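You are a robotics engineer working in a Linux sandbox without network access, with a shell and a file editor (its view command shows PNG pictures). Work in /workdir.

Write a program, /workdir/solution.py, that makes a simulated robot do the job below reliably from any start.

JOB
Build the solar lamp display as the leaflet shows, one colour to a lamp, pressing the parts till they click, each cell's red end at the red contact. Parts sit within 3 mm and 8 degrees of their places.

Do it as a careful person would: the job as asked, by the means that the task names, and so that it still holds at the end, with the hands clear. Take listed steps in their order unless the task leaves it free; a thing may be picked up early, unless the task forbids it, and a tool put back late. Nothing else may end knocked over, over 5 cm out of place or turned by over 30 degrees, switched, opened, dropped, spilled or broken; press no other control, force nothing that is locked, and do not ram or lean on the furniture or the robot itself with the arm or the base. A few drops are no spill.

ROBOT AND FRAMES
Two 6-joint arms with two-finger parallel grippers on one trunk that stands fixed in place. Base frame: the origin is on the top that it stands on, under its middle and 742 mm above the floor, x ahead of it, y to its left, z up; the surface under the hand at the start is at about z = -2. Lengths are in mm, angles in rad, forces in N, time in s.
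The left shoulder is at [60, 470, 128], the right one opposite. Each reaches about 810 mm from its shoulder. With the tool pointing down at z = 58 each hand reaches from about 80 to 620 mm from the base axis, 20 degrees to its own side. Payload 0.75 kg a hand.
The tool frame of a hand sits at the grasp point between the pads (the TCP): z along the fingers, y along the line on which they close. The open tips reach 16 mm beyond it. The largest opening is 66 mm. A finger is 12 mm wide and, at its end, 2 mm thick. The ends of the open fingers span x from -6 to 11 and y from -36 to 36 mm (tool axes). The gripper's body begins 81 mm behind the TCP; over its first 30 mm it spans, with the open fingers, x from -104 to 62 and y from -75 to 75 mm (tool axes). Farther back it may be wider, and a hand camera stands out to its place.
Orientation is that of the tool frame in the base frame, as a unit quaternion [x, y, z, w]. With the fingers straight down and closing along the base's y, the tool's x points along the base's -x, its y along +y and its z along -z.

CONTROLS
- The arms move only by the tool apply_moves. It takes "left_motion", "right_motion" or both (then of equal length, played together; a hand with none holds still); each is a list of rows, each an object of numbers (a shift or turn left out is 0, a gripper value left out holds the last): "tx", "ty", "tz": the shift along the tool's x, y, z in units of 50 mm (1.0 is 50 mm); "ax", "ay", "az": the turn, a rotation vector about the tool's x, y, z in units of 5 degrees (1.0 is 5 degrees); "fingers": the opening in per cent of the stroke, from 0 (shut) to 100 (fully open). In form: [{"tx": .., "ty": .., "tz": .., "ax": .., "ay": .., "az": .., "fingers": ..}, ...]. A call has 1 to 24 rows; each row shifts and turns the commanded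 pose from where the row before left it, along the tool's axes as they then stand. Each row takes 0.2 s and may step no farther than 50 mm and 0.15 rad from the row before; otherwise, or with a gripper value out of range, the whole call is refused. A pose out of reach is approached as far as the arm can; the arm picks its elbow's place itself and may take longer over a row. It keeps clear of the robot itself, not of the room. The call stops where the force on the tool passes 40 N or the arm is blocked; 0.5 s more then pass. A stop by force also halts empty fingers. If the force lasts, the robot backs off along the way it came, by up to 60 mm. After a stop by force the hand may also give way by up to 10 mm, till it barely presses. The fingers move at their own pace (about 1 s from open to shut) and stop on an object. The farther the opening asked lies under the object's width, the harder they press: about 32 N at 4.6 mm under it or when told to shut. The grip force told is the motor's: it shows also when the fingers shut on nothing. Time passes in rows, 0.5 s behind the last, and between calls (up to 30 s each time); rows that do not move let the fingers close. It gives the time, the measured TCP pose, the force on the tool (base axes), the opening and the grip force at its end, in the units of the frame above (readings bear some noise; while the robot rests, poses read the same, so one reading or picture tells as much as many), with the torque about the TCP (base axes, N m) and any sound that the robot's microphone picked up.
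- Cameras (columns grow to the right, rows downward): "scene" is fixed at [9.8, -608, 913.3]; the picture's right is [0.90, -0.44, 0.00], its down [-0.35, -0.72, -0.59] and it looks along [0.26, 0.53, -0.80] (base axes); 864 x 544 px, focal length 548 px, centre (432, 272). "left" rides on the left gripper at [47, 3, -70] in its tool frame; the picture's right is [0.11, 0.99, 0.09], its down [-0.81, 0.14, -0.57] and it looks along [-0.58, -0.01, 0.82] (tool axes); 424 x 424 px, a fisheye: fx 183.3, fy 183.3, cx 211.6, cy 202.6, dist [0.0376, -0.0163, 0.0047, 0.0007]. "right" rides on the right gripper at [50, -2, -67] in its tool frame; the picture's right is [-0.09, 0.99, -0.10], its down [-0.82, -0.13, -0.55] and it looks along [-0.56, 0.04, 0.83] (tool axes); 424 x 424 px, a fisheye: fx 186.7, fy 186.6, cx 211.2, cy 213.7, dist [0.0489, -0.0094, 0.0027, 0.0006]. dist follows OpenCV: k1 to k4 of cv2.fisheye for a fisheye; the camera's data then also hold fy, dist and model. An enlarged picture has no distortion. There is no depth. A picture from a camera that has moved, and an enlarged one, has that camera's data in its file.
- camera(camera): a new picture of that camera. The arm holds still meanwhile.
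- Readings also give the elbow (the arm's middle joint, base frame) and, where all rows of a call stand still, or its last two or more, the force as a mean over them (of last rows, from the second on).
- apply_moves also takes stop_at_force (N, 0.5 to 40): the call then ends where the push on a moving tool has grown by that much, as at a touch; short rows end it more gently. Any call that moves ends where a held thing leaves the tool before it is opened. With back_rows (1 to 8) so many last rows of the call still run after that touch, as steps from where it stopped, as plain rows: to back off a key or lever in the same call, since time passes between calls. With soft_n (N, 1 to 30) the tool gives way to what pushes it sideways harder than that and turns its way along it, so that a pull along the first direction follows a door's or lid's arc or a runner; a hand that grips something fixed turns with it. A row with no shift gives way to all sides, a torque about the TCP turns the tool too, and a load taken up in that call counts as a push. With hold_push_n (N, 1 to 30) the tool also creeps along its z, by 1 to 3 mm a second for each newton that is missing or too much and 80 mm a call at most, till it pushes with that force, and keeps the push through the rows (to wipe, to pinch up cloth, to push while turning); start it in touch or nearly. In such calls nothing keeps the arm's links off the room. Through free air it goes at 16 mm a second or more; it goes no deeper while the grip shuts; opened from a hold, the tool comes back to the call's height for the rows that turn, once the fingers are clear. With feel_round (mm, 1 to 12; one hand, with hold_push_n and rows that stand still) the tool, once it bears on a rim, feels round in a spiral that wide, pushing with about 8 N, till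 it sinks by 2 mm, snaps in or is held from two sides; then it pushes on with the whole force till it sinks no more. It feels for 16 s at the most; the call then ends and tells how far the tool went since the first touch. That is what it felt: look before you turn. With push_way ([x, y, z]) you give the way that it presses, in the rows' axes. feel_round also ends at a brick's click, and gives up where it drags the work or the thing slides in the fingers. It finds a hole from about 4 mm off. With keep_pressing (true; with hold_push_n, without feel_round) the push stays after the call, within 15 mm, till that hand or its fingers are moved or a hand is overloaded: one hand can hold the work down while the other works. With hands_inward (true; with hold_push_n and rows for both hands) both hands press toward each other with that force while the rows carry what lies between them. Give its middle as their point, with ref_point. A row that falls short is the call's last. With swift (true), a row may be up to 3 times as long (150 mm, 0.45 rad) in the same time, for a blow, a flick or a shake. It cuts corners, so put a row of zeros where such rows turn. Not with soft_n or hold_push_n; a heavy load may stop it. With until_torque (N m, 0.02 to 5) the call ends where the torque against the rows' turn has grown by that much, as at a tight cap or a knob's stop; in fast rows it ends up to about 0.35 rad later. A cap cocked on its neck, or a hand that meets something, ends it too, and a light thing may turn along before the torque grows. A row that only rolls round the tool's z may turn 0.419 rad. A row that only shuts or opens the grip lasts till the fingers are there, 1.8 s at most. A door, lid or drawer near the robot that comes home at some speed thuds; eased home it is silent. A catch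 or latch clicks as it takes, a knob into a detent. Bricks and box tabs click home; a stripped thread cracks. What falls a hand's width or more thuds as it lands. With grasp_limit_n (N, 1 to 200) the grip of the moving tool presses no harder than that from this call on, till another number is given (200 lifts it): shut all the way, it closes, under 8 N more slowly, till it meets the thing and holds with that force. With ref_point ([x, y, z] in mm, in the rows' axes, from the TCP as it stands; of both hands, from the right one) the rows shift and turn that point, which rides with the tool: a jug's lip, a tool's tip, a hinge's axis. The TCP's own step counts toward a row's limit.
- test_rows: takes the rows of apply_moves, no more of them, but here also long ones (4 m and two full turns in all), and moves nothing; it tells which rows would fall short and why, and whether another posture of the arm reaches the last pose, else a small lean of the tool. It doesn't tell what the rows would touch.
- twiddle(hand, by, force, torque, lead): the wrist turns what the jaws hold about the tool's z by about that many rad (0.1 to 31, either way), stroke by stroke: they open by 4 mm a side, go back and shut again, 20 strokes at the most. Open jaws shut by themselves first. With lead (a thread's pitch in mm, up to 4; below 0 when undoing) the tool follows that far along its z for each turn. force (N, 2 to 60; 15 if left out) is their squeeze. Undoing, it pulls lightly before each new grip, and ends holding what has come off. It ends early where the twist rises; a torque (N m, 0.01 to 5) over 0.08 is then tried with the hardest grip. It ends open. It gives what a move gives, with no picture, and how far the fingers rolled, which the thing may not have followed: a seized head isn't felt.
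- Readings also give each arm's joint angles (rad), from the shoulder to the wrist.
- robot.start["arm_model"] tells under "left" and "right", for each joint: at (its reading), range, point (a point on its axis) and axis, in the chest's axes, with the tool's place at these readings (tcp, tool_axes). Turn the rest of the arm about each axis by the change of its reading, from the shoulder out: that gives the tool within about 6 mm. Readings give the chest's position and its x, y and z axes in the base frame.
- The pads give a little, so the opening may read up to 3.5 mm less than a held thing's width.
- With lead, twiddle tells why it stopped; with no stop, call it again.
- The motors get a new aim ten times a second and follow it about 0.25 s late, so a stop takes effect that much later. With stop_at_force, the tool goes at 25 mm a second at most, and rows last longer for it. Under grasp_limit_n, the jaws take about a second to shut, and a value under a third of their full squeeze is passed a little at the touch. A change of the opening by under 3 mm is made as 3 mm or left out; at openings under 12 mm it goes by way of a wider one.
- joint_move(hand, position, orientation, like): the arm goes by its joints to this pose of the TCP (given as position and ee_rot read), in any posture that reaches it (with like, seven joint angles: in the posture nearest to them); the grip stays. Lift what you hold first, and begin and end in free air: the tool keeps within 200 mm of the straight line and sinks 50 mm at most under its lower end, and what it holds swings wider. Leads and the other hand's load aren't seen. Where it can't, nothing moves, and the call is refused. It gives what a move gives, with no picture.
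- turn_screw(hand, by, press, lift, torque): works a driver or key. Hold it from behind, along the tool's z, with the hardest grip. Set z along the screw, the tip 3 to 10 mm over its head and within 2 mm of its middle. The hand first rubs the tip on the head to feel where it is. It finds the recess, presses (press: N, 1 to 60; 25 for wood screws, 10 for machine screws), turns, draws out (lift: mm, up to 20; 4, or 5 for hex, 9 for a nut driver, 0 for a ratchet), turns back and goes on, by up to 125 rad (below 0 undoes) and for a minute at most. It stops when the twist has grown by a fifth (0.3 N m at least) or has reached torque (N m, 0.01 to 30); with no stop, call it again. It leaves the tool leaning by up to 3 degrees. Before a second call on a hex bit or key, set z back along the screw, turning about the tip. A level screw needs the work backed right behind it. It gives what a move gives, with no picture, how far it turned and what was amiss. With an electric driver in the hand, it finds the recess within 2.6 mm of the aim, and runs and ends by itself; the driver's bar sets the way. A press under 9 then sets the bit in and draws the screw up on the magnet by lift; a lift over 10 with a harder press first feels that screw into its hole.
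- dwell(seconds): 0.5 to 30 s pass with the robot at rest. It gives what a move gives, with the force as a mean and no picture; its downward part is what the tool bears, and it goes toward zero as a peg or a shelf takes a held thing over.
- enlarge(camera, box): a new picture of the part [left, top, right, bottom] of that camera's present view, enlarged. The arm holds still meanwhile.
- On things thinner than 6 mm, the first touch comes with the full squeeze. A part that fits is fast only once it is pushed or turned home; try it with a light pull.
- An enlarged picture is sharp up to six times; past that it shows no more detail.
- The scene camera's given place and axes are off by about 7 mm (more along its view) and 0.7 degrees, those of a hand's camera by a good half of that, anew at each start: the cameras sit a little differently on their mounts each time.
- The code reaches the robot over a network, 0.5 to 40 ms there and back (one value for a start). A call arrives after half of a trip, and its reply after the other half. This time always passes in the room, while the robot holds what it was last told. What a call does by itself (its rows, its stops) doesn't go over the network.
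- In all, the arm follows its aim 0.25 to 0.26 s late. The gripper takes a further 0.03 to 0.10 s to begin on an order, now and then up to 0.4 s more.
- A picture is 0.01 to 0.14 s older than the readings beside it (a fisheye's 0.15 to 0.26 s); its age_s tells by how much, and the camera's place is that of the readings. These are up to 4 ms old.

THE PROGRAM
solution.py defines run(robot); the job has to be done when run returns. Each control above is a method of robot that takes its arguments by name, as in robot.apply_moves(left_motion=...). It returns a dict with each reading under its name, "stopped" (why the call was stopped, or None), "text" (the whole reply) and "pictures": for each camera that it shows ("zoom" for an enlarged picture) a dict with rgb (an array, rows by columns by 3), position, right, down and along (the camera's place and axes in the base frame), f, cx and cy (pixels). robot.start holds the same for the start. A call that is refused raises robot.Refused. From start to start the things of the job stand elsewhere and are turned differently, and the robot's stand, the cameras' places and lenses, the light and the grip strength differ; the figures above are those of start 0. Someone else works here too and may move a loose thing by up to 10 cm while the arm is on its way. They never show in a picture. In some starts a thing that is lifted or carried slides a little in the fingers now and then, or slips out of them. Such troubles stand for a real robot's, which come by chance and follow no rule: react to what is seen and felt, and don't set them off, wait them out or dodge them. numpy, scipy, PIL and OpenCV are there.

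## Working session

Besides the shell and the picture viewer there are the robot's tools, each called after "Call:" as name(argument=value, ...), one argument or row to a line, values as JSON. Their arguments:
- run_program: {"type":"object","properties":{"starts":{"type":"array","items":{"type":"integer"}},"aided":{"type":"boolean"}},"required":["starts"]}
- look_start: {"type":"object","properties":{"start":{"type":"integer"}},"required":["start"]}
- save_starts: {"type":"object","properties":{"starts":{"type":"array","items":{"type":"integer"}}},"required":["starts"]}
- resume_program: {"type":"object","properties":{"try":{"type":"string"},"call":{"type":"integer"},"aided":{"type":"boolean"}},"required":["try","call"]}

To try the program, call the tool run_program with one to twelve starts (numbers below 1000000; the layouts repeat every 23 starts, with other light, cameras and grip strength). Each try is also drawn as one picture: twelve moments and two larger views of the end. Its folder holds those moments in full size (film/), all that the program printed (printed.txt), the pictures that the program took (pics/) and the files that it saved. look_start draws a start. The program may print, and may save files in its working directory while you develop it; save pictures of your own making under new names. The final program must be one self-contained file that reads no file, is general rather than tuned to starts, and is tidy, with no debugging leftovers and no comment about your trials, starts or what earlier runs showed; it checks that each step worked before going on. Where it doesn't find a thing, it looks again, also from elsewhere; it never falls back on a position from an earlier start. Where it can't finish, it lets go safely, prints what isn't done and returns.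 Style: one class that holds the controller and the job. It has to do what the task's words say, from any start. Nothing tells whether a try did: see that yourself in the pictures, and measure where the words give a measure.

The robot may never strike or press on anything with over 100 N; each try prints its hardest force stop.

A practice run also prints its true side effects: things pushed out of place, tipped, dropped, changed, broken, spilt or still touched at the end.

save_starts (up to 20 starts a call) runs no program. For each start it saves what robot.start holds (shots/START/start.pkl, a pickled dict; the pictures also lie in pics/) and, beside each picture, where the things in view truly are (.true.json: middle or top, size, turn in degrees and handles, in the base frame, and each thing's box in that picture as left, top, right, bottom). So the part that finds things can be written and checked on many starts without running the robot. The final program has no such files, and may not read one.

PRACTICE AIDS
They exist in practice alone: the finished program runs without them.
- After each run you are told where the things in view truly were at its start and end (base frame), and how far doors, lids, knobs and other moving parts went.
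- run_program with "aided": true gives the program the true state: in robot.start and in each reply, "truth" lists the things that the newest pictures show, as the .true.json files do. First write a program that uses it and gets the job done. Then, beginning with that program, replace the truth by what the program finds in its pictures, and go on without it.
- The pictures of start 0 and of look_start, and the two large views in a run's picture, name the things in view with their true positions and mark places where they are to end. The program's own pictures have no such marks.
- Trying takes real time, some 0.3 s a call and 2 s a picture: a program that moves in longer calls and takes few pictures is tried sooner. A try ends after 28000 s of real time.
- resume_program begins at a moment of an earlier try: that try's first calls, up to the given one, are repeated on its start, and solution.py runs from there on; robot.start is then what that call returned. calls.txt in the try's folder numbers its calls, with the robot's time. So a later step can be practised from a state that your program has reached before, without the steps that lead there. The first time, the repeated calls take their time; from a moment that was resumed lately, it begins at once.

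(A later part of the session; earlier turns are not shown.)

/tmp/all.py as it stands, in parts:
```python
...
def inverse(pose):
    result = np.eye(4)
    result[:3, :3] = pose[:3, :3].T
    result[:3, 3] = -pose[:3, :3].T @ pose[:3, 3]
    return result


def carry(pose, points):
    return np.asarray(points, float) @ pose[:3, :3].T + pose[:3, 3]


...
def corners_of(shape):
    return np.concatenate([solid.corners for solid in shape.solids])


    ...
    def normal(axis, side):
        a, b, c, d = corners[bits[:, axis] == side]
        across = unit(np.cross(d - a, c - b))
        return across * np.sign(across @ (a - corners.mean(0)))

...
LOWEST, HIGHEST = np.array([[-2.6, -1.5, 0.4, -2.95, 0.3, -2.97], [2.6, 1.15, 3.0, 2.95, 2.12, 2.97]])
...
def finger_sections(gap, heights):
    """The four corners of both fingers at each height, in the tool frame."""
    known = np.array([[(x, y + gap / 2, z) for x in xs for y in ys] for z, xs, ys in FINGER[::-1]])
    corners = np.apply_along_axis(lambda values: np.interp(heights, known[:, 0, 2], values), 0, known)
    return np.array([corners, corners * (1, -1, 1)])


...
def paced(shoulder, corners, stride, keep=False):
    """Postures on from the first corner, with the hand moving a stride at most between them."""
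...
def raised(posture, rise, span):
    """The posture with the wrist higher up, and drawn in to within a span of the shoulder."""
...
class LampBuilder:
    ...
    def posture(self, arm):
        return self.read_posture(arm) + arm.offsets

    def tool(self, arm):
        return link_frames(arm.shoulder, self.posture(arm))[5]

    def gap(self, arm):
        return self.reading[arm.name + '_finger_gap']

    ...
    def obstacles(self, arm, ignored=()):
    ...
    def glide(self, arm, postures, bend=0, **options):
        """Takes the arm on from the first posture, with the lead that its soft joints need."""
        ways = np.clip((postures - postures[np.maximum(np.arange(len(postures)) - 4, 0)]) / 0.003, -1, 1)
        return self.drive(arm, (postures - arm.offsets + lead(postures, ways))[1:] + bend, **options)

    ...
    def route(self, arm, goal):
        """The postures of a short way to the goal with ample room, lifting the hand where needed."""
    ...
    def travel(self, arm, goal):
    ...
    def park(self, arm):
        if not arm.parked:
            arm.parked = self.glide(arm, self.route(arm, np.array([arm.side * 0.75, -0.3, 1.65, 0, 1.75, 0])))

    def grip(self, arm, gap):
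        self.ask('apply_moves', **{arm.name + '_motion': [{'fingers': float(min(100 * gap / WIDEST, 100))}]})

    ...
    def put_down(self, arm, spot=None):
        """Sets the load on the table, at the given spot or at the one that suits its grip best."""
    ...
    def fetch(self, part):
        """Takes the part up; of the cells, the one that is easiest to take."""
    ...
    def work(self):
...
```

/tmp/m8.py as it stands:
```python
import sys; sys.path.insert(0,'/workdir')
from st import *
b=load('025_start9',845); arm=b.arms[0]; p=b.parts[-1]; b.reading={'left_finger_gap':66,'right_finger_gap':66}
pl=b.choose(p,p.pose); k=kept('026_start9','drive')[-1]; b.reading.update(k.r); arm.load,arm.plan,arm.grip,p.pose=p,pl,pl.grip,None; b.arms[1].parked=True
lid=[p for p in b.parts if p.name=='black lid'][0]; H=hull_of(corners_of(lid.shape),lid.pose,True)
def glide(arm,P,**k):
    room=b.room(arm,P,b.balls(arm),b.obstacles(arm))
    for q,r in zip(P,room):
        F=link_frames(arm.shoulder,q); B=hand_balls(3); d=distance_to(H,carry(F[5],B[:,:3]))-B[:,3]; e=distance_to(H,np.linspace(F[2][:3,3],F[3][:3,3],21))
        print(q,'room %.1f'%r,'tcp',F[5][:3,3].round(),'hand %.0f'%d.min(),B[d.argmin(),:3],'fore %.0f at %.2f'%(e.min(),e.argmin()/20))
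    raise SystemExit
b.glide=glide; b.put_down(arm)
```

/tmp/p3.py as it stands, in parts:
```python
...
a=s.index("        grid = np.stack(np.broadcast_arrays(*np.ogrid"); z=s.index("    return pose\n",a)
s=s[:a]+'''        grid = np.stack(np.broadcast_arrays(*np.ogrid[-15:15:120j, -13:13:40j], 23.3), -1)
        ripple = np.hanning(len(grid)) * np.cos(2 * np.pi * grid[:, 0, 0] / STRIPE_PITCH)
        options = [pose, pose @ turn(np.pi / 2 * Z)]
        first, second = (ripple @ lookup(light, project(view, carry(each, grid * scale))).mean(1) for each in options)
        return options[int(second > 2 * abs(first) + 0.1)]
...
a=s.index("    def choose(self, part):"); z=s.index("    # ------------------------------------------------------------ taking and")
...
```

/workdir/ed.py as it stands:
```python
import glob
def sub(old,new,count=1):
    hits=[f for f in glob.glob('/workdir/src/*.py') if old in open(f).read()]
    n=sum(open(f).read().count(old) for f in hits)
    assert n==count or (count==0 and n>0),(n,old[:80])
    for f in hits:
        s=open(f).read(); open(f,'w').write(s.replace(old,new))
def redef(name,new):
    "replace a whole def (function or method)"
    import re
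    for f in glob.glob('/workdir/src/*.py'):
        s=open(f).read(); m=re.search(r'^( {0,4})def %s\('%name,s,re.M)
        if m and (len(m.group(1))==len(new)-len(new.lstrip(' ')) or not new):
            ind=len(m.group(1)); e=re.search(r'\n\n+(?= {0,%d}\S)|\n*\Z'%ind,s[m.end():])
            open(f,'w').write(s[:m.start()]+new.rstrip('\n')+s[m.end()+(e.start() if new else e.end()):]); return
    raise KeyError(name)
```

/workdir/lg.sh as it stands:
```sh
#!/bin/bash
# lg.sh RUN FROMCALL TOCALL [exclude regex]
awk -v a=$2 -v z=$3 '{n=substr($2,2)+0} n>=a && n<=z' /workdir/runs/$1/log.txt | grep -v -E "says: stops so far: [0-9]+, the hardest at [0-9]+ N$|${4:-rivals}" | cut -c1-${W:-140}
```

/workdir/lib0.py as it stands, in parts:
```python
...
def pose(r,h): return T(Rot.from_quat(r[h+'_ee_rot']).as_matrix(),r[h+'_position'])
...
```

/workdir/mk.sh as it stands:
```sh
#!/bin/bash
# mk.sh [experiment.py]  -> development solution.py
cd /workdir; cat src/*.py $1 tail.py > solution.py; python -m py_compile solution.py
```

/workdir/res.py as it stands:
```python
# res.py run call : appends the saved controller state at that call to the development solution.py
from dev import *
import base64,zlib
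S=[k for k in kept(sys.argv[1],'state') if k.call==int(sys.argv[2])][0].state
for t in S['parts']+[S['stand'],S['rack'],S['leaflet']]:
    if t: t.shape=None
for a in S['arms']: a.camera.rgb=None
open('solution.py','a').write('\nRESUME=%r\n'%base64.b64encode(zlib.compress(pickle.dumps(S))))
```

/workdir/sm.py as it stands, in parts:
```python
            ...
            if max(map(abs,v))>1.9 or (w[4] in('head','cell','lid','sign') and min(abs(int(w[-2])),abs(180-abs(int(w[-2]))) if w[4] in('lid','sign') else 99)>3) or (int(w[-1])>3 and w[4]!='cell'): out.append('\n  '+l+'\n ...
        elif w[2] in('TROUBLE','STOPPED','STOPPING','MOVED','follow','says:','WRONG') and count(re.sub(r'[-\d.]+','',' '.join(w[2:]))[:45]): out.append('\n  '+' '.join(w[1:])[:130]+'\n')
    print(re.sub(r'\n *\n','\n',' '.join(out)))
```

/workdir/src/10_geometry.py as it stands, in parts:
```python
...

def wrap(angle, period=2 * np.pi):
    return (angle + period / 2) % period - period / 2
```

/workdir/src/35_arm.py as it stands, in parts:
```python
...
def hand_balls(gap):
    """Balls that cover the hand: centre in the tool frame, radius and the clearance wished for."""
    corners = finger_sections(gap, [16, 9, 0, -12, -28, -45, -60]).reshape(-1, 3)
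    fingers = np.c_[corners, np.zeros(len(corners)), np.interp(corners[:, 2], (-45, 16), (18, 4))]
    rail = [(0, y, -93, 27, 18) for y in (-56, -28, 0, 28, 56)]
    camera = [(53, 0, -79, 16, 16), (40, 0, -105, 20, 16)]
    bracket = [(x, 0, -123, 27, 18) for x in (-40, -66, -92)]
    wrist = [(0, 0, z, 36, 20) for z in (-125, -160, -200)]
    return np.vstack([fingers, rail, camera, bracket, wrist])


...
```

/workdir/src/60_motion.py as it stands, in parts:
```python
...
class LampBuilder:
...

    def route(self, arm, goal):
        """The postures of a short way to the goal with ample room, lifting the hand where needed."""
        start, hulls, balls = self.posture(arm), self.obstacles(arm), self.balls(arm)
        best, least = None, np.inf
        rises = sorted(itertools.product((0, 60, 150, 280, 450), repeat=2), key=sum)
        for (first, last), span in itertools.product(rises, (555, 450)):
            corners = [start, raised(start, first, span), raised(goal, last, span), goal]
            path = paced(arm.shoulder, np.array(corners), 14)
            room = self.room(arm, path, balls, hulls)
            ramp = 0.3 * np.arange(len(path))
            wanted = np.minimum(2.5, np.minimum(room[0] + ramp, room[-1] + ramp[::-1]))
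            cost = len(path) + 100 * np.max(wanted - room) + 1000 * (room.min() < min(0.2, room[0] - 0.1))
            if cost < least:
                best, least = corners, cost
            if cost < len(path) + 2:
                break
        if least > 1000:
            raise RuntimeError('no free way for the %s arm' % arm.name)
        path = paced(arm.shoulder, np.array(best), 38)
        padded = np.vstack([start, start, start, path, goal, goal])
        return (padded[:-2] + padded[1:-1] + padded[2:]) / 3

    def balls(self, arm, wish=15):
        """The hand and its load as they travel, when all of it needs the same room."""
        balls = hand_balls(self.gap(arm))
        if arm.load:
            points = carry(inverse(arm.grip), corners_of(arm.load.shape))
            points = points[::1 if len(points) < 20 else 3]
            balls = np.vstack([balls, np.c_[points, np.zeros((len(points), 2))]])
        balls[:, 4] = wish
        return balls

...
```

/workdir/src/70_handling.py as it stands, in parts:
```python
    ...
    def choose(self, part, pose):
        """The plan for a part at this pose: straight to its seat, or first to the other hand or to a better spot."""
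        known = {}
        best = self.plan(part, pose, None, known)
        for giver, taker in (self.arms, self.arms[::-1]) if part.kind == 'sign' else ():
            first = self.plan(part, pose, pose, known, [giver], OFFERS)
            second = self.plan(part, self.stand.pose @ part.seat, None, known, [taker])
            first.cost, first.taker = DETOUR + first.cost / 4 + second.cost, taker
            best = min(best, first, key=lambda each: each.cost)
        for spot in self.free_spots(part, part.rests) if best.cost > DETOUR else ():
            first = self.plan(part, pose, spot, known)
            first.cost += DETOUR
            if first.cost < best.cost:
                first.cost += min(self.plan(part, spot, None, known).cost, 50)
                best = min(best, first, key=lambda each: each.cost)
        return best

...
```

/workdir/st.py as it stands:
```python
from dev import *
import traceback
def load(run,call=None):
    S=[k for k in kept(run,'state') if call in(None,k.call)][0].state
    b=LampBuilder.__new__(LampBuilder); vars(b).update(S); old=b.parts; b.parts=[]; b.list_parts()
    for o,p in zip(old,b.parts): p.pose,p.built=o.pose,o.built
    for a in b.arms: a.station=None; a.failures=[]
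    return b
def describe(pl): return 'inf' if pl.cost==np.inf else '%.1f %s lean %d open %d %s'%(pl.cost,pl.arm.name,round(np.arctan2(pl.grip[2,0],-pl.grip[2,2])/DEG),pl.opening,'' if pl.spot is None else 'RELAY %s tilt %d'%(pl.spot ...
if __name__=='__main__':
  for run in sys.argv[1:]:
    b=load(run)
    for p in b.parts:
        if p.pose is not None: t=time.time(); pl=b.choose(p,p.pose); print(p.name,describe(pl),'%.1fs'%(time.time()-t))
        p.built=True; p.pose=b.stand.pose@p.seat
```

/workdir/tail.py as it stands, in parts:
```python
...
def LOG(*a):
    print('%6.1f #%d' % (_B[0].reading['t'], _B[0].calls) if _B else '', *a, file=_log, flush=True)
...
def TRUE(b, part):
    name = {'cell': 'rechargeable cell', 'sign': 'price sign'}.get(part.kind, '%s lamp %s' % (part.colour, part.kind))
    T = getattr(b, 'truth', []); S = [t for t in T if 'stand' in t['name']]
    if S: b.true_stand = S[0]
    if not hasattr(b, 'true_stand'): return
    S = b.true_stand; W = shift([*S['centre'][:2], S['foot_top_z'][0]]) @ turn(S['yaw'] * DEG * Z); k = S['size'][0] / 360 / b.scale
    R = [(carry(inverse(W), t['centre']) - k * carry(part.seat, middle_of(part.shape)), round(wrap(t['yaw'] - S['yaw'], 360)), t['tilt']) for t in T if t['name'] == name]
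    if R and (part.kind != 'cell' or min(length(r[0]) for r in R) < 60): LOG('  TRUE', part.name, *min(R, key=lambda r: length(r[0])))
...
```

Call:
resume_program(
  try="025_start9",
  call=845,
  aided=true,
)

```text
start 9: the program ran to its end; ended at 1191 s after 34 calls; force stops 0; side effects: none; picture: runs/028_start9/film.png
truly, at the start (base frame, mm): lamp display stand middle [321.0, -6.0, 28.0], turned -96.0 degrees; price sign middle [428.0, 227.0, 51.0], turned -2.0 degrees; black lamp spike middle [370.0, 472.0, 9.0], turned 100.0 degrees; black lamp tube middle [465.0, 302.0, 56.0], turned 91.0 degrees; black lamp lens middle [103.0, -319.0, 28.0], turned 37.0 degrees; black lamp head middle [477.0, -341.0, 14.0], turned 155.0 degrees; rechargeable cell middle [322.0, 469.0, 7.0], turned 164.0 degrees; black lamp lid middle [257.0, -556.0, 11.0], turned -133.0 degrees; white lamp spike middle [195.0, 149.0, 9.0], turned 177.0 degrees; white lamp tube middle [105.0, 184.0, 11.0], turned 62.0 degrees; white lamp lens middle [474.0, -99.0, 28.0], turned -165.0 degrees; white lamp head middle [152.0, -183.0, 14.0], turned -120.0 degrees; rechargeable cell middle [274.0, 323.0, 7.0], turned 101.0 degrees; white lamp lid middle [407.0, -486.0, 11.0], turned -92.0 degrees; orange lamp spike middle [207.0, 368.0, 9.0], turned 121.0 degrees; orange lamp tube middle [407.0, 450.0, 11.0], turned 4.0 degrees
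truly, at the end (base frame, mm): lamp display stand middle [304.0, -34.0, 28.0], turned -91.0 degrees; price sign middle [223.0, 135.0, 2.0], turned 17.0 degrees; black lamp tube middle [307.0, 87.0, 110.0], turned 70.0 degrees; black lamp lens middle [307.0, 87.0, 173.0], turned 133.0 degrees; black lamp head middle [307.0, 87.0, 208.0], turned -90.0 degrees; black lamp lid middle [307.0, 87.0, 218.0], turned 90.0 degrees; white lamp tube middle [305.0, 0.0, 102.0], turned 179.0 degrees; white lamp lens middle [305.0, 0.0, 156.0], turned -107.0 degrees; white lamp lid middle [305.0, 0.0, 201.0], turned 89.0 degrees; orange lamp tube middle [303.0, -87.0, 93.0], turned -165.0 degrees; orange lamp lens middle [303.0, -87.0, 138.0], turned -59.0 degrees; orange lamp lid middle [303.0, -87.0, 183.0], turned -92.0 degrees
```

```bash
cd /workdir && grep "STEP\|says\|STOP" runs/028_start9/log.txt | cut -c1-200
```

```text
1172.3 #860 STEP 2 [ 1.5  9.4 -5.4 -9.7 -1.1  5.9] [334.0, 114.0, 218.0] hand 11 [  0.  56. -93.] [ -8.  88. -74.] 2.7
1173.2 #861 STEP 4 [ 1.6  3.5  0.7 -1.5 -7.2  6.8] [334.0, 114.0, 218.0] hand 14 [  0.  56. -93.] [-24.  81. -70.] 2.7
1174.1 #862 STEP 6 [-0.3  2.6  4.   3.9 -0.8 -3.9] [334.0, 114.0, 218.0] hand 15 [  0.  56. -93.] [-31.  76. -72.] 2.7
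1175.1 #863 STEP 8 [-1.2  4.3  0.6  0.7  0.5 -0.3] [334.0, 114.0, 218.0] hand 15 [  0.  56. -93.] [-35.  70. -73.] 2.7
1176.1 #864 STEP 10 [-2.2  4.1  2.9  0.3  0.3 -4.3] [334.0, 114.0, 218.0] hand 15 [  0.  56. -93.] [-38.  65. -75.] 2.7
1177.0 #865 STEP 12 [-0.7  2.8  2.8  0.8 -0.8 -2.2] [334.0, 114.0, 218.0] hand 16 [  0.  56. -93.] [-40.  62. -78.] 2.7
1178.0 #866 STEP 14 [-0.6  3.2  1.8 -7.4  1.   2.1] [334.0, 114.0, 218.0] hand 15 [  0.  56. -93.] [-41.  61. -81.] 2.7
1178.9 #867 STEP 16 [-1.8  2.3  0.8  2.1  3.3 -3.6] [334.0, 114.0, 218.0] hand 15 [  0.  56. -93.] [-42.  58. -84.] 2.7
1179.9 #868 STEP 18 [27.3  3.1 -1.8 16.  10.8 -2.1] [333.0, 113.0, 218.0] hand 8 [ -66.    0. -123.] [-71.  23. -96.] 2.8
1180.8 #869 STEP 20 [64.   0.1  1.3 27.9 17.4 -5.5] [333.0, 113.0, 218.0] hand -3 [ -66.    0. -123.] [-68.   8. -99.] 4.4
1181.7 #870 STEP 22 [ 97.2  -6.2   7.6  56.3  22.3 -13.5] [333.0, 112.0, 218.0] hand -4 [ -66.    0. -123.] [ -59.   -0. -100.] 7.6
1182.7 #871 STEP 24 [112.   -2.3   9.2  48.9  19.8  -4.6] [324.0, 103.0, 218.0] hand -4 [ -40.    0. -123.] [ -52.   -2. -102.] 13.6
1183.6 #872 STEP 26 [117.1   3.1  19.8  48.5  25.   -7.1] [314.0, 93.0, 218.0] hand -10 [ -66.    0. -123.] [ -62.    4. -107.] 16.8
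1185.2 #873    says: heard: thud | stopped in row 2 (left hand): the held thing left the tool; the commanded pose is now the measured one
1185.2 #873 STOPPED left stopped in row 2 (left hand): the held thing left the tool; the commanded pose is now the measured one
1185.2 #873 STEP 28 [-2.4  1.3 -2.  -2.  -6.3  0.3] [307.0, 87.0, 218.0] hand -1 [ -66.    0. -123.] [ -68.   15. -101.] 0.0
1186.2 #874 STEP 30 [  2.6 -14.6  -3.7  -6.1  -1.1  13.2] [306.0, 86.0, 218.0] hand 4 [ -92.    0. -123.] [-86.  10. -91.] 0.0
1187.1 #875 STEP 32 [ 14.1 -20.8 -16.3   8.8  -0.1  13.6] [305.0, 85.0, 218.0] hand 4 [ -92.    0. -123.] [-89.  14. -92.] 0.0
1188.0 #876 STEP 34 [ 25.7 -25.8 -27.5  17.8   0.4  19.9] [303.0, 84.0, 218.0] hand 4 [ -92.    0. -123.] [-95.  18. -96.] 0.0
1189.0 #877 STEP 36 [ 16.6 -25.8 -26.7  11.    0.6  22.1] [304.0, 85.0, 218.0] hand -2 [ -92.    0. -123.] [-110.   17. -116.] 0.0
1190.2 #878 STEP 38 [ -2.6 -15.9  -6.9  -0.4   4.9  -8.4] [307.0, 87.0, 218.0] hand 13 [ -92.    0. -123.] [-122.   -6. -150.] 0.0
1191.1 #879 STEP 40 [  1.5 -15.5  -3.5  -7.3   7.6   8.9] [307.0, 87.0, 218.0] hand 33 [ -92.    0. -123.] [-126.  -23. -168.] 0.0
```

```bash
cd /workdir && export OPENBLAS_NUM_THREADS=1; python - <<'E'
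from ed import *
redef('route','''    def route(self, arm, goal):
        """The postures of a short way to the goal with ample room, lifting the hand and swerving where needed."""
        start, hulls, balls = self.posture(arm), self.obstacles(arm), self.balls(arm)

        def way_by(first, last):
            corners = np.array([start, first, last, goal])
            room = self.room(arm, paced(arm.shoulder, corners, 14), balls, hulls)
            ramp = 0.3 * np.arange(len(room))
            lack = (np.minimum(room[0] + ramp, room[-1] + ramp[::-1]).clip(None, 2.5) - room).clip(0)
            free = room.min() >= min(0.2, room[0] - 0.1)
            risk = 100 * lack.max() + 10 * (lack ** 3).sum() + 1000 * (not free)
            return Record(corners=corners, free=free, risk=risk, cost=len(room) + risk, room=room)

        best, random = Record(cost=np.inf), np.random.default_rng(len(arm.failures))
        rises = sorted(itertools.product((0, 60, 150, 280, 450), repeat=2), key=sum)
        for (first, last), span in itertools.product(rises, (555, 450)):
            best = cheapest(best, way_by(raised(start, first, span), raised(goal, last, span)))
            if best.risk < 2:
                break
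        for swerves in random.normal(size=(150, 2, 6)) * random.choice((0, 0.06, 0.2), (150, 2, 1)):
            if best.risk > 60:
                best = cheapest(best, way_by(*np.clip(best.corners[1:3] + swerves, LOWEST + 0.1, HIGHEST - 0.1)))
        if best.risk > 100: LOG('  TIGHT', round(best.risk), best.room[0].round(1), best.room.min().round(1), best.room[-1].round(1))  #D
        if not best.free:
            raise RuntimeError('no free way for the %s arm' % arm.name)
        padded = np.vstack([start, start, start, paced(arm.shoulder, best.corners, 38), goal, goal])
        return (padded[:-2] + padded[1:-1] + padded[2:]) / 3
''')
sub("""            points = carry(inverse(arm.grip), corners_of(arm.load.shape))
            points = points[::1 if len(points) < 20 else 3]
""","""            points = np.vstack([corners_of(arm.load.shape), arm.load.shape.points])
            points = carry(inverse(arm.grip), points[np.unique(points // 14, axis=0, return_index=True)[1]])
""")
sub("""    corners = finger_sections(gap, [16, 9, 0, -12, -28, -45, -60]).reshape(-1, 3)
""","""    sections = finger_sections(gap, [16, 9, 0, -12, -28, -45, -60])
    corners = np.vstack([sections.reshape(-1, 3), sections[:, 3:, 1::2].mean(2).reshape(-1, 3)])
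""")
sub('''def wrap(angle''','''def cheapest(*choices):
    return min(choices, key=lambda each: each.cost)


def wrap(angle''')
sub("best = min(best, first, key=lambda each: each.cost)","best = cheapest(best, first)",2)
E
time python /tmp/m8.py | awk 'NR%3==1' | cut -c1-90
```

```text
[-0.97  0.01  2.36  1.71  0.78  0.84] room 1.4 tcp [392. 232. 122.] hand 31 [  0.  56. -93
[-0.82 -0.12  2.31  1.62  0.63  0.98] room 2.7 tcp [420. 256. 169.] hand 41 [  0.  56. -93
[-0.64 -0.28  2.23  1.48  0.44  1.15] room 5.0 tcp [446. 290. 248.] hand 109 [  0.  56. -9
[-0.66 -0.27  2.15  1.28  0.42  1.03] room 5.0 tcp [447. 268. 267.] hand 82 [ -92.    0. -
[-0.71 -0.24  2.06  1.07  0.43  0.89] room 4.3 tcp [443. 235. 279.] hand 64 [ -92.    0. -
[-0.76 -0.21  1.97  0.87  0.43  0.74] room 5.0 tcp [434. 199. 292.] hand 88 [ -92.    0. -
[-0.81 -0.18  1.88  0.66  0.43  0.59] room 4.8 tcp [422. 161. 308.] hand 72 [  0. -56. -93
[-0.86 -0.15  1.8   0.46  0.43  0.45] room 5.0 tcp [404. 122. 326.] hand 78 [  0. -56. -93
[-0.91 -0.12  1.71  0.25  0.43  0.3 ] room 5.0 tcp [383.  84. 347.] hand 103 [ 53.   0. -7
[-0.97 -0.09  1.62  0.04  0.43  0.15] room 5.0 tcp [357.  48. 371.] hand 113 [ 53.   0. -7
[-1.02 -0.06  1.53 -0.16  0.43  0.  ] room 5.0 tcp [327.  15. 399.] hand 138 [ 53.   0. -7
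[-1.07 -0.03  1.44 -0.37  0.43 -0.14] room 5.0 tcp [293. -14. 430.] hand 175 [  0.  56. -9
[-1.12 -0.    1.36 -0.58  0.43 -0.29] room 5.0 tcp [258. -38. 464.] hand 191 [  0.  56. -9
[-1.17  0.03  1.27 -0.78  0.44 -0.44] room 5.0 tcp [220. -56. 500.] hand 221 [  0.  56. -9
[-1.22  0.06  1.18 -0.99  0.44 -0.59] room 5.0 tcp [183. -66. 538.] hand 263 [  0.  56. -9
[-1.27  0.09  1.09 -1.19  0.44 -0.73] room 5.0 tcp [147. -70. 577.] hand 293 [ -92.    0. 
[-1.32  0.12  1.01 -1.4   0.44 -0.88] room 5.0 tcp [113. -67. 615.] hand 306 [ -92.    0. 
[-1.36  0.15  0.94 -1.58  0.45 -1.01] room 5.0 tcp [ 87. -65. 640.] hand 322 [ -92.    0. 
[-1.34  0.22  1.03 -1.6   0.5  -1.05] room 5.0 tcp [  98. -110.  560.] hand 269 [ -92.    
[-1.31  0.29  1.16 -1.59  0.56 -1.07] room 5.0 tcp [ 114. -145.  457.] hand 208 [ -92.    
[-1.28  0.36  1.28 -1.57  0.62 -1.09] room 5.0 tcp [ 128. -161.  352.] hand 160 [   0.    
[-1.25  0.44  1.41 -1.56  0.68 -1.11] room 3.2 tcp [ 136. -157.  250.] hand 107 [   0.    
[-1.22  0.51  1.53 -1.54  0.75 -1.13] room 2.3 tcp [ 138. -135.  154.] hand 73 [   0.    0
[-1.2   0.56  1.61 -1.53  0.79 -1.14] room 1.9 tcp [ 136. -112.   96.] hand 64 [   0.    0
real	0m8.164s
user	0m7.977s
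sys	0m0.150s
```

```bash
cd /workdir && cat > x7.py <<'E'


def exp(b):
    p = b.parts[-1]; b.fetch(p); arm = [a for a in b.arms if a.load][0]
    b.put_down(arm); LOG('put', p.pose[:3, 3], p.pose[:3, 2]); TRUE(b, p)
    b.work()
E
./mk.sh x7.py && python res.py 025_start9 845
```

```text
(no output)
```

Call:
resume_program(
  try="025_start9",
  call=845,
  aided=true,
)

```text
start 9: the program ran to its end; ended at 1261 s after 65 calls; force stops 0; side effects: none; picture: runs/029_start9/film.png
truly, at the start (base frame, mm): lamp display stand middle [321.0, -6.0, 28.0], turned -96.0 degrees; price sign middle [428.0, 227.0, 51.0], turned -2.0 degrees; black lamp spike middle [370.0, 472.0, 9.0], turned 100.0 degrees; black lamp tube middle [465.0, 302.0, 56.0], turned 91.0 degrees; black lamp lens middle [103.0, -319.0, 28.0], turned 37.0 degrees; black lamp head middle [477.0, -341.0, 14.0], turned 155.0 degrees; rechargeable cell middle [322.0, 469.0, 7.0], turned 164.0 degrees; black lamp lid middle [257.0, -556.0, 11.0], turned -133.0 degrees; white lamp spike middle [195.0, 149.0, 9.0], turned 177.0 degrees; white lamp tube middle [105.0, 184.0, 11.0], turned 62.0 degrees; white lamp lens middle [474.0, -99.0, 28.0], turned -165.0 degrees; white lamp head middle [152.0, -183.0, 14.0], turned -120.0 degrees; rechargeable cell middle [274.0, 323.0, 7.0], turned 101.0 degrees; white lamp lid middle [407.0, -486.0, 11.0], turned -92.0 degrees; orange lamp spike middle [207.0, 368.0, 9.0], turned 121.0 degrees; orange lamp tube middle [407.0, 450.0, 11.0], turned 4.0 degrees
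truly, at the end (base frame, mm): lamp display stand middle [321.0, -6.0, 28.0], turned -96.0 degrees; price sign middle [309.0, -136.0, 70.0], turned -96.0 degrees; black lamp tube middle [334.0, 114.0, 110.0], turned 64.0 degrees; black lamp lid middle [334.0, 114.0, 218.0], turned 85.0 degrees; white lamp lens middle [325.0, 27.0, 156.0], turned -111.0 degrees; white lamp head middle [325.0, 27.0, 191.0], turned -95.0 degrees; white lamp lid middle [325.0, 27.0, 201.0], turned 84.0 degrees; orange lamp spike middle [316.0, -59.0, 46.0], turned 176.0 degrees; orange lamp tube middle [316.0, -59.0, 93.0], turned -170.0 degrees; orange lamp lens middle [316.0, -59.0, 138.0], turned -63.0 degrees; orange lamp head middle [316.0, -59.0, 174.0], turned -96.0 degrees; orange lamp lid middle [316.0, -59.0, 183.0], turned -96.0 degrees
The display is built.
```

```bash
cd /workdir && W=150 ./lg.sh 029_start9 0 2000 xxx | head -90
```

```text
1139.6 #845 price sign cost 5.1 left lean 65 open 20 RELAY [422.1 224.5   3.8]
1162.9 #852   see 0.66 0.54 [424.2 228.6  47.4] [1.4 2.3 0.4] [ 1.1 -0.6 -1.3]
1168.2 #857   see 0.69 0.55 [424.6 228.8  47.1] [ 0.3  0.1 -0.3] [-0.1  0.1  0.1]
1170.2 #858   down [-0.5 -0.9  1. ]
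1171.1 #859   gap 2.7 3.8 33.0 [-0.7  0.3 -0.6]
1193.6 #865   held 0.73 [ 0.1 -0.1  0.5] [-0.2 -0.5  0.1]
1203.4 #872 put [ 120.6 -140.1   -3.7] [0. 0. 1.]
1203.4 #872   TRUE price sign [  27.6 -180.5  -27.4] -23 0
1203.4 #872 price sign cost 0.3 right lean -25 open 20 
1221.5 #878   see 0.88 0.8 [ 121.1 -142.5   39.5] [ 0.  -2.9 -0. ] [-0.6  0.4  0.6]
1225.3 #882   see 0.86 0.76 [ 121.3 -142.7   40.5] [ 0.6 -0.   0.9] [ 0.  -0.6 -0.1]
1227.2 #883   down [-1.6  0.8  0.5]
1229.9 #886   gap 2.7 3.8 32.7 [-0.2  0.1 -0.3]
1239.0 #890   held 0.79 [-0.6 -0.2  0. ] [ 0.2 -2.5 -0.2]
1239.0 #892   seat 0.6 0.86 37 [ 0.7 -0.4 -0.3] [ 0.5 -0.1  0.1] [ 0.1  0.5 -0.1]
1243.2 #896   held 0.8 [-0. -0.  0.] [ 0.  -0.2 -0. ]
1243.2 #898   seat 0.57 0.83 11 [ 0.7 -0.5  0.4] [ 0.5 -0.1  0.1] [-0.2  0.4 -0.1]
1243.2 #898   hover [0.1 0.3 6.2]
1245.3 #899   press 0 False [0.5, 0.4, 3.5] [0.4 0.7 0.6]
1247.2 #900   press 0 False [-1.0, 0.3, 3.2] [0.5 0.8 0.8]
1248.2 #901   press 6 False [-0.9, 1.7, 4.6] [0.3 0.6 0.7]
1249.1 #902   press 12 False [-2.9, 0.0, 9.0] [0.3 0.7 0.6]
1255.5 #909   after 0.88 [ 0.8 -0.7 -0.2] [-0.   0.3 -0. ]
1255.5 #909   TRUE price sign [ 0.4  1.7 -0.4] 0 0
1255.5 #909 STATE price sign
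1261.3 #910 real 84 cpu 14
```

```bash
cd /workdir
cat > x8.py <<'E'


def exp(b):
    rng = np.random.default_rng(int(abs(b.reading['left_position'][0]) * 10)); done = set(); travel = b.travel
    def dropping(arm, goal):
        if arm.load and arm.load.name not in done:
            done.add(arm.load.name)
            if rng.random() < 0.5 or arm.load.kind == 'sign':
                for other in b.arms:
                    if other is not arm and not other.load: b.park(other)
                P = b.route(arm, goal); n = int(rng.random() ** 2 * len(P)); arm.parked = False
                if n > 1: b.glide(arm, P[:n])
                LOG('DROP', arm.load.name, b.tool(arm)[:3, 3]); b.grip(arm, min(b.gap(arm) + 14, 66)); b.grip(arm, 0)
                raise RuntimeError('dropped on purpose')
        travel(arm, goal)
    b.travel = dropping
    b.work()
E
sed -i "s/'follow','says:','WRONG')/'follow','says:','WRONG','DROP','TIGHT')/" sm.py; ./mk.sh x8.py
```

```text
(no output)
```

Call:
run_program(
  starts=[8,23,24,25],
  aided=true,
)

```text
start 8: the program crashed; ended at 253 s after 154 calls; force stops 0; side effects: none; picture: runs/030_start8/film.png
truly, at the start (base frame, mm): lamp display stand middle [268.0, 137.0, 21.0], turned -13.0 degrees; price sign middle [420.0, 333.0, 46.0], turned -5.0 degrees; black lamp tube middle [466.0, 362.0, 51.0], turned -157.0 degrees; black lamp lens middle [415.0, -218.0, 21.0], turned -34.0 degrees; black lamp head middle [508.0, -134.0, 5.0], turned -122.0 degrees; rechargeable cell middle [262.0, 533.0, -3.0], turned -89.0 degrees; black lamp lid middle [264.0, -475.0, 2.0], turned 110.0 degrees; white lamp spike middle [302.0, 470.0, 4.0], turned -134.0 degrees; white lamp tube middle [635.0,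 414.0, 2.0], turned 51.0 degrees; white lamp lens middle [86.0, -87.0, 21.0], turned -160.0 degrees; white lamp head middle [487.0, 37.0, 5.0], turned -30.0 degrees; rechargeable cell middle [188.0, 273.0, -3.0], turned 42.0 degrees; white lamp lid middle [564.0, -194.0, 2.0], turned 142.0 degrees; orange lamp spike middle [480.0, 597.0, 0.0], turned 67.0 degrees; orange lamp tube middle [251.0, 286.0, 2.0], turned -77.0 degrees; orange lamp lens middle [490.0, -314.0, 21.0], turned 67.0 degrees
truly, at the end (base frame, mm): lamp display stand middle [268.0, 137.0, 21.0], turned -13.0 degrees; price sign middle [420.0, 333.0, 46.0], turned -5.0 degrees; black lamp spike middle [525.0, 531.0, 4.0], turned 3.0 degrees; black lamp tube middle [466.0, 362.0, 51.0], turned -157.0 degrees; black lamp lens middle [415.0, -218.0, 21.0], turned -34.0 degrees; black lamp head middle [508.0, -134.0, 5.0], turned -122.0 degrees; rechargeable cell middle [262.0, 533.0, -3.0], turned -89.0 degrees; black lamp lid middle [264.0, -475.0, 2.0], turned 110.0 degrees; white lamp spike middle [302.0, 470.0, 4.0], turned -134.0 degrees; white lamp tube middle [635.0, 414.0, 2.0], turned 51.0 degrees; white lamp lens middle [86.0, -87.0, 21.0], turned -160.0 degrees; white lamp head middle [487.0, 37.0, 5.0], turned -30.0 degrees; rechargeable cell middle [188.0, 273.0, -3.0], turned 42.0 degrees; white lamp lid middle [564.0, -194.0, 2.0], turned 142.0 degrees; orange lamp spike middle [480.0, 597.0, 0.0], turned 67.0 degrees; orange lamp tube middle [251.0, 286.0, 2.0], turned -77.0 degrees
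Traceback (most recent call last):
  File "solution.py", line 1944, in run
    try: exp(b) if 'exp' in globals() else b.work()
         ~~~^^^
  File "solution.py", line 1888, in exp
    b.work()
    ~~~~~~^^
  File "solution.py", line 1862, in work
    STATE(self, 'surveyed')  #D
    ~~~~~^^^^^^^^^^^^^^^^^^
  File "solution.py", line 1904, in STATE
    LOG('STATE', note); KEEP('state', note=note, state={k: v for k, v in vars(b).items() if k not in ('robot', 'reading')})
                        ~~~~^^^^^^^^^^^^^^^^^^^^^^^^^^^^^^^^^^^^^^^^^^^^^^^^^^^^^^^^^^^^^^^^^^^^^^^^^^^^^^^^^^^^^^^^^^^^^^^
  File "solution.py", line 1902, in KEEP
    pickle.dump((tag, _B[0].calls, {n: _slim(v) for n, v in k.items()}), _keep); _keep.flush()
    ~~~~~~~~~~~^^^^^^^^^^^^^^^^^^^^^^^^^^^^^^^^^^^^^^^^^^^^^^^^^^^^^^^^^^^^^^^^
AttributeError: Can't get local object 'exp.<locals>.dropping'

start 23: the program crashed; ended at 264 s after 152 calls; force stops 0; side effects: none; picture: runs/030_start23/film.png
truly, at the start (base frame, mm): lamp display stand middle [273.0, 41.0, 28.0], turned -91.0 degrees; price sign middle [303.0, 313.0, 53.0], turned -2.0 degrees; black lamp spike middle [391.0, 90.0, 9.0], turned -46.0 degrees; black lamp tube middle [328.0, 384.0, 59.0], turned -12.0 degrees; black lamp lens middle [530.0, -300.0, 28.0], turned 98.0 degrees; black lamp head middle [493.0, -377.0, 13.0], turned -159.0 degrees; rechargeable cell middle [204.0, 454.0, 14.0], turned 94.0 degrees; black lamp lid middle [285.0, -464.0, 10.0], turned 173.0 degrees; white lamp spike middle [411.0, 493.0, 10.0], turned -56.0 degrees; white lamp tube middle [452.0, 270.0, 10.0], turned 50.0 degrees; white lamp lens middle [381.0, 3.0, 28.0], turned -98.0 degrees; white lamp head middle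 [28.0, -330.0, 13.0], turned 35.0 degrees; rechargeable cell middle [233.0, 326.0, 14.0], turned -36.0 degrees; white lamp lid middle [380.0, -222.0, 10.0], turned -132.0 degrees; orange lamp spike middle [196.0, 355.0, 16.0], turned -83.0 degrees; orange lamp tube middle [369.0, 200.0, 10.0], turned -84.0 degrees
truly, at the end (base frame, mm): lamp display stand middle [273.0, 41.0, 28.0], turned -91.0 degrees; price sign middle [303.0, 313.0, 53.0], turned -2.0 degrees; black lamp spike middle [391.0, 90.0, 9.0], turned -46.0 degrees; black lamp tube middle [328.0, 384.0, 59.0], turned -12.0 degrees; black lamp lens middle [530.0, -300.0, 28.0], turned 98.0 degrees; black lamp head middle [493.0, -377.0, 13.0], turned -159.0 degrees; rechargeable cell middle [204.0, 454.0, 14.0], turned 94.0 degrees; black lamp lid middle [285.0, -464.0, 10.0], turned 173.0 degrees; white lamp spike middle [411.0, 493.0, 10.0], turned -56.0 degrees; white lamp tube middle [452.0, 270.0, 10.0], turned 50.0 degrees; white lamp lens middle [381.0, 3.0, 28.0], turned -98.0 degrees; white lamp head middle [28.0, -330.0, 13.0], turned 35.0 degrees; rechargeable cell middle [233.0, 326.0, 14.0], turned -36.0 degrees; white lamp lid middle [380.0, -222.0, 10.0], turned -132.0 degrees; orange lamp spike middle [196.0, 355.0, 16.0], turned -83.0 degrees; orange lamp tube middle [369.0, 200.0, 10.0], turned -84.0 degrees
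Traceback (most recent call last):
  File "solution.py", line 1944, in run
    try: exp(b) if 'exp' in globals() else b.work()
         ~~~^^^
  File "solution.py", line 1888, in exp
    b.work()
    ~~~~~~^^
  File "solution.py", line 1862, in work
    STATE(self, 'surveyed')  #D
    ~~~~~^^^^^^^^^^^^^^^^^^
  File "solution.py", line 1904, in STATE
    LOG('STATE', note); KEEP('state', note=note, state={k: v for k, v in vars(b).items() if k not in ('robot', 'reading')})
                        ~~~~^^^^^^^^^^^^^^^^^^^^^^^^^^^^^^^^^^^^^^^^^^^^^^^^^^^^^^^^^^^^^^^^^^^^^^^^^^^^^^^^^^^^^^^^^^^^^^^
  File "solution.py", line 1902, in KEEP
    pickle.dump((tag, _B[0].calls, {n: _slim(v) for n, v in k.items()}), _keep); _keep.flush()
    ~~~~~~~~~~~^^^^^^^^^^^^^^^^^^^^^^^^^^^^^^^^^^^^^^^^^^^^^^^^^^^^^^^^^^^^^^^^
AttributeError: Can't get local object 'exp.<locals>.dropping'

start 24: the program crashed; ended at 254 s after 150 calls; force stops 0; side effects: none; picture: runs/030_start24/film.png
truly, at the start (base frame, mm): lamp display stand middle [288.0, -109.0, 26.0], turned 124.0 degrees; price sign middle [372.0, 141.0, 48.0], turned 6.0 degrees; black lamp spike middle [333.0, 67.0, 8.0], turned 92.0 degrees; black lamp tube middle [403.0, 173.0, 53.0], turned 157.0 degrees; black lamp lens middle [390.0, -659.0, 26.0], turned 148.0 degrees; black lamp head middle [477.0, -465.0, 12.0], turned -45.0 degrees; rechargeable cell middle [125.0, 355.0, 5.0], turned -35.0 degrees; black lamp lid middle [369.0, -351.0, 9.0], turned -75.0 degrees; white lamp spike middle [482.0, 246.0, 8.0], turned 62.0 degrees; white lamp tube middle [373.0, 404.0, 9.0], turned -49.0 degrees; white lamp lens middle [273.0, -583.0, 26.0], turned -175.0 degrees; white lamp head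 middle [289.0, -360.0, 12.0], turned -156.0 degrees; rechargeable cell middle [214.0, 254.0, 5.0], turned 69.0 degrees; white lamp lid middle [581.0, -500.0, 9.0], turned 70.0 degrees; orange lamp spike middle [249.0, 356.0, 8.0], turned 126.0 degrees; orange lamp tube middle [198.0, 97.0, 9.0], turned 130.0 degrees
truly, at the end (base frame, mm): lamp display stand middle [288.0, -109.0, 26.0], turned 124.0 degrees; price sign middle [372.0, 141.0, 48.0], turned 6.0 degrees; black lamp spike middle [333.0, 67.0, 8.0], turned 92.0 degrees; black lamp tube middle [403.0, 173.0, 53.0], turned 157.0 degrees; black lamp lens middle [390.0, -659.0, 26.0], turned 148.0 degrees; black lamp head middle [477.0, -465.0, 12.0], turned -45.0 degrees; rechargeable cell middle [125.0, 355.0, 5.0], turned -35.0 degrees; black lamp lid middle [369.0, -351.0, 9.0], turned -75.0 degrees; white lamp spike middle [482.0, 246.0, 8.0], turned 62.0 degrees; white lamp tube middle [373.0, 404.0, 9.0], turned -49.0 degrees; white lamp lens middle [273.0, -583.0, 26.0], turned -175.0 degrees; white lamp head middle [289.0, -360.0, 12.0], turned -156.0 degrees; rechargeable cell middle [214.0, 254.0, 5.0], turned 69.0 degrees; white lamp lid middle [581.0, -500.0, 9.0], turned 70.0 degrees; orange lamp spike middle [249.0, 356.0, 8.0], turned 126.0 degrees; orange lamp tube middle [198.0, 97.0, 9.0], turned 130.0 degrees
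Traceback (most recent call last):
  File "solution.py", line 1944, in run
    try: exp(b) if 'exp' in globals() else b.work()
         ~~~^^^
  File "solution.py", line 1888, in exp
    b.work()
    ~~~~~~^^
  File "solution.py", line 1862, in work
    STATE(self, 'surveyed')  #D
    ~~~~~^^^^^^^^^^^^^^^^^^
  File "solution.py", line 1904, in STATE
    LOG('STATE', note); KEEP('state', note=note, state={k: v for k, v in vars(b).items() if k not in ('robot', 'reading')})
                        ~~~~^^^^^^^^^^^^^^^^^^^^^^^^^^^^^^^^^^^^^^^^^^^^^^^^^^^^^^^^^^^^^^^^^^^^^^^^^^^^^^^^^^^^^^^^^^^^^^^
  File "solution.py", line 1902, in KEEP
    pickle.dump((tag, _B[0].calls, {n: _slim(v) for n, v in k.items()}), _keep); _keep.flush()
    ~~~~~~~~~~~^^^^^^^^^^^^^^^^^^^^^^^^^^^^^^^^^^^^^^^^^^^^^^^^^^^^^^^^^^^^^^^^
AttributeError: Can't get local object 'exp.<locals>.dropping'

start 25: the program crashed; ended at 254 s after 155 calls; force stops 0; side effects: none; picture: runs/030_start25/film.png
truly, at the start (base frame, mm): lamp display stand middle [339.0, -58.0, 27.0], turned -83.0 degrees; price sign middle [378.0, 186.0, 53.0], turned 9.0 degrees; black lamp spike middle [442.0, 409.0, 6.0], turned 24.0 degrees; black lamp tube middle [411.0, 251.0, 58.0], turned -173.0 degrees; black lamp lens middle [419.0, -528.0, 27.0], turned 62.0 degrees; black lamp head middle [676.0, -425.0, 12.0], turned 13.0 degrees; rechargeable cell middle [191.0, 356.0, 3.0], turned 32.0 degrees; black lamp lid middle [515.0, -6.0, 8.0], turned -23.0 degrees; white lamp spike middle [446.0, 57.0, 7.0], turned -94.0 degrees; white lamp tube middle [500.0, 160.0, 8.0], turned 61.0 degrees; white lamp lens middle [545.0, -187.0, 27.0], turned 151.0 degrees; white lamp head middle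 [346.0, -342.0, 12.0], turned 1.0 degrees; rechargeable cell middle [252.0, 315.0, 12.0], turned 94.0 degrees; white lamp lid middle [482.0, -412.0, 8.0], turned -91.0 degrees; orange lamp spike middle [195.0, 303.0, 6.0], turned 3.0 degrees; orange lamp tube middle [260.0, 243.0, 16.0], turned -149.0 degrees
truly, at the end (base frame, mm): lamp display stand middle [339.0, -58.0, 27.0], turned -83.0 degrees; price sign middle [378.0, 186.0, 53.0], turned 9.0 degrees; black lamp spike middle [442.0, 409.0, 6.0], turned 24.0 degrees; black lamp tube middle [411.0, 251.0, 58.0], turned -173.0 degrees; black lamp lens middle [419.0, -528.0, 27.0], turned 62.0 degrees; black lamp head middle [676.0, -425.0, 12.0], turned 13.0 degrees; rechargeable cell middle [191.0, 356.0, 3.0], turned 32.0 degrees; black lamp lid middle [515.0, -6.0, 8.0], turned -23.0 degrees; white lamp spike middle [446.0, 57.0, 7.0], turned -94.0 degrees; white lamp tube middle [500.0, 160.0, 8.0], turned 61.0 degrees; white lamp lens middle [545.0, -187.0, 27.0], turned 151.0 degrees; white lamp head middle [346.0, -342.0, 12.0], turned 1.0 degrees; rechargeable cell middle [252.0, 315.0, 12.0], turned 94.0 degrees; white lamp lid middle [482.0, -412.0, 8.0], turned -91.0 degrees; orange lamp spike middle [195.0, 303.0, 6.0], turned 3.0 degrees; orange lamp tube middle [260.0, 243.0, 16.0], turned -149.0 degrees
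Traceback (most recent call last):
  File "solution.py", line 1944, in run
    try: exp(b) if 'exp' in globals() else b.work()
         ~~~^^^
  File "solution.py", line 1888, in exp
    b.work()
    ~~~~~~^^
  File "solution.py", line 1862, in work
    STATE(self, 'surveyed')  #D
    ~~~~~^^^^^^^^^^^^^^^^^^
  File "solution.py", line 1904, in STATE
    LOG('STATE', note); KEEP('state', note=note, state={k: v for k, v in vars(b).items() if k not in ('robot', 'reading')})
                        ~~~~^^^^^^^^^^^^^^^^^^^^^^^^^^^^^^^^^^^^^^^^^^^^^^^^^^^^^^^^^^^^^^^^^^^^^^^^^^^^^^^^^^^^^^^^^^^^^^^
  File "solution.py", line 1902, in KEEP
    pickle.dump((tag, _B[0].calls, {n: _slim(v) for n, v in k.items()}), _keep); _keep.flush()
    ~~~~~~~~~~~^^^^^^^^^^^^^^^^^^^^^^^^^^^^^^^^^^^^^^^^^^^^^^^^^^^^^^^^^^^^^^^^
AttributeError: Can't get local object 'exp.<locals>.dropping'
```

```bash
cd /workdir && sed -i "s/if k not in ('robot', 'reading')})/if k not in ('robot', 'reading') and not callable(v)})/" tail.py && ./mk.sh x8.py && grep -c "not callable" solution.py; rm -rf runs/030_*/pics runs/01[0-9]_*/pics runs/02[0-3]_*/pics; df -h /workdir | tail -1
```

```text
1
/dev/vda        252G   11G   71G  13% /
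```

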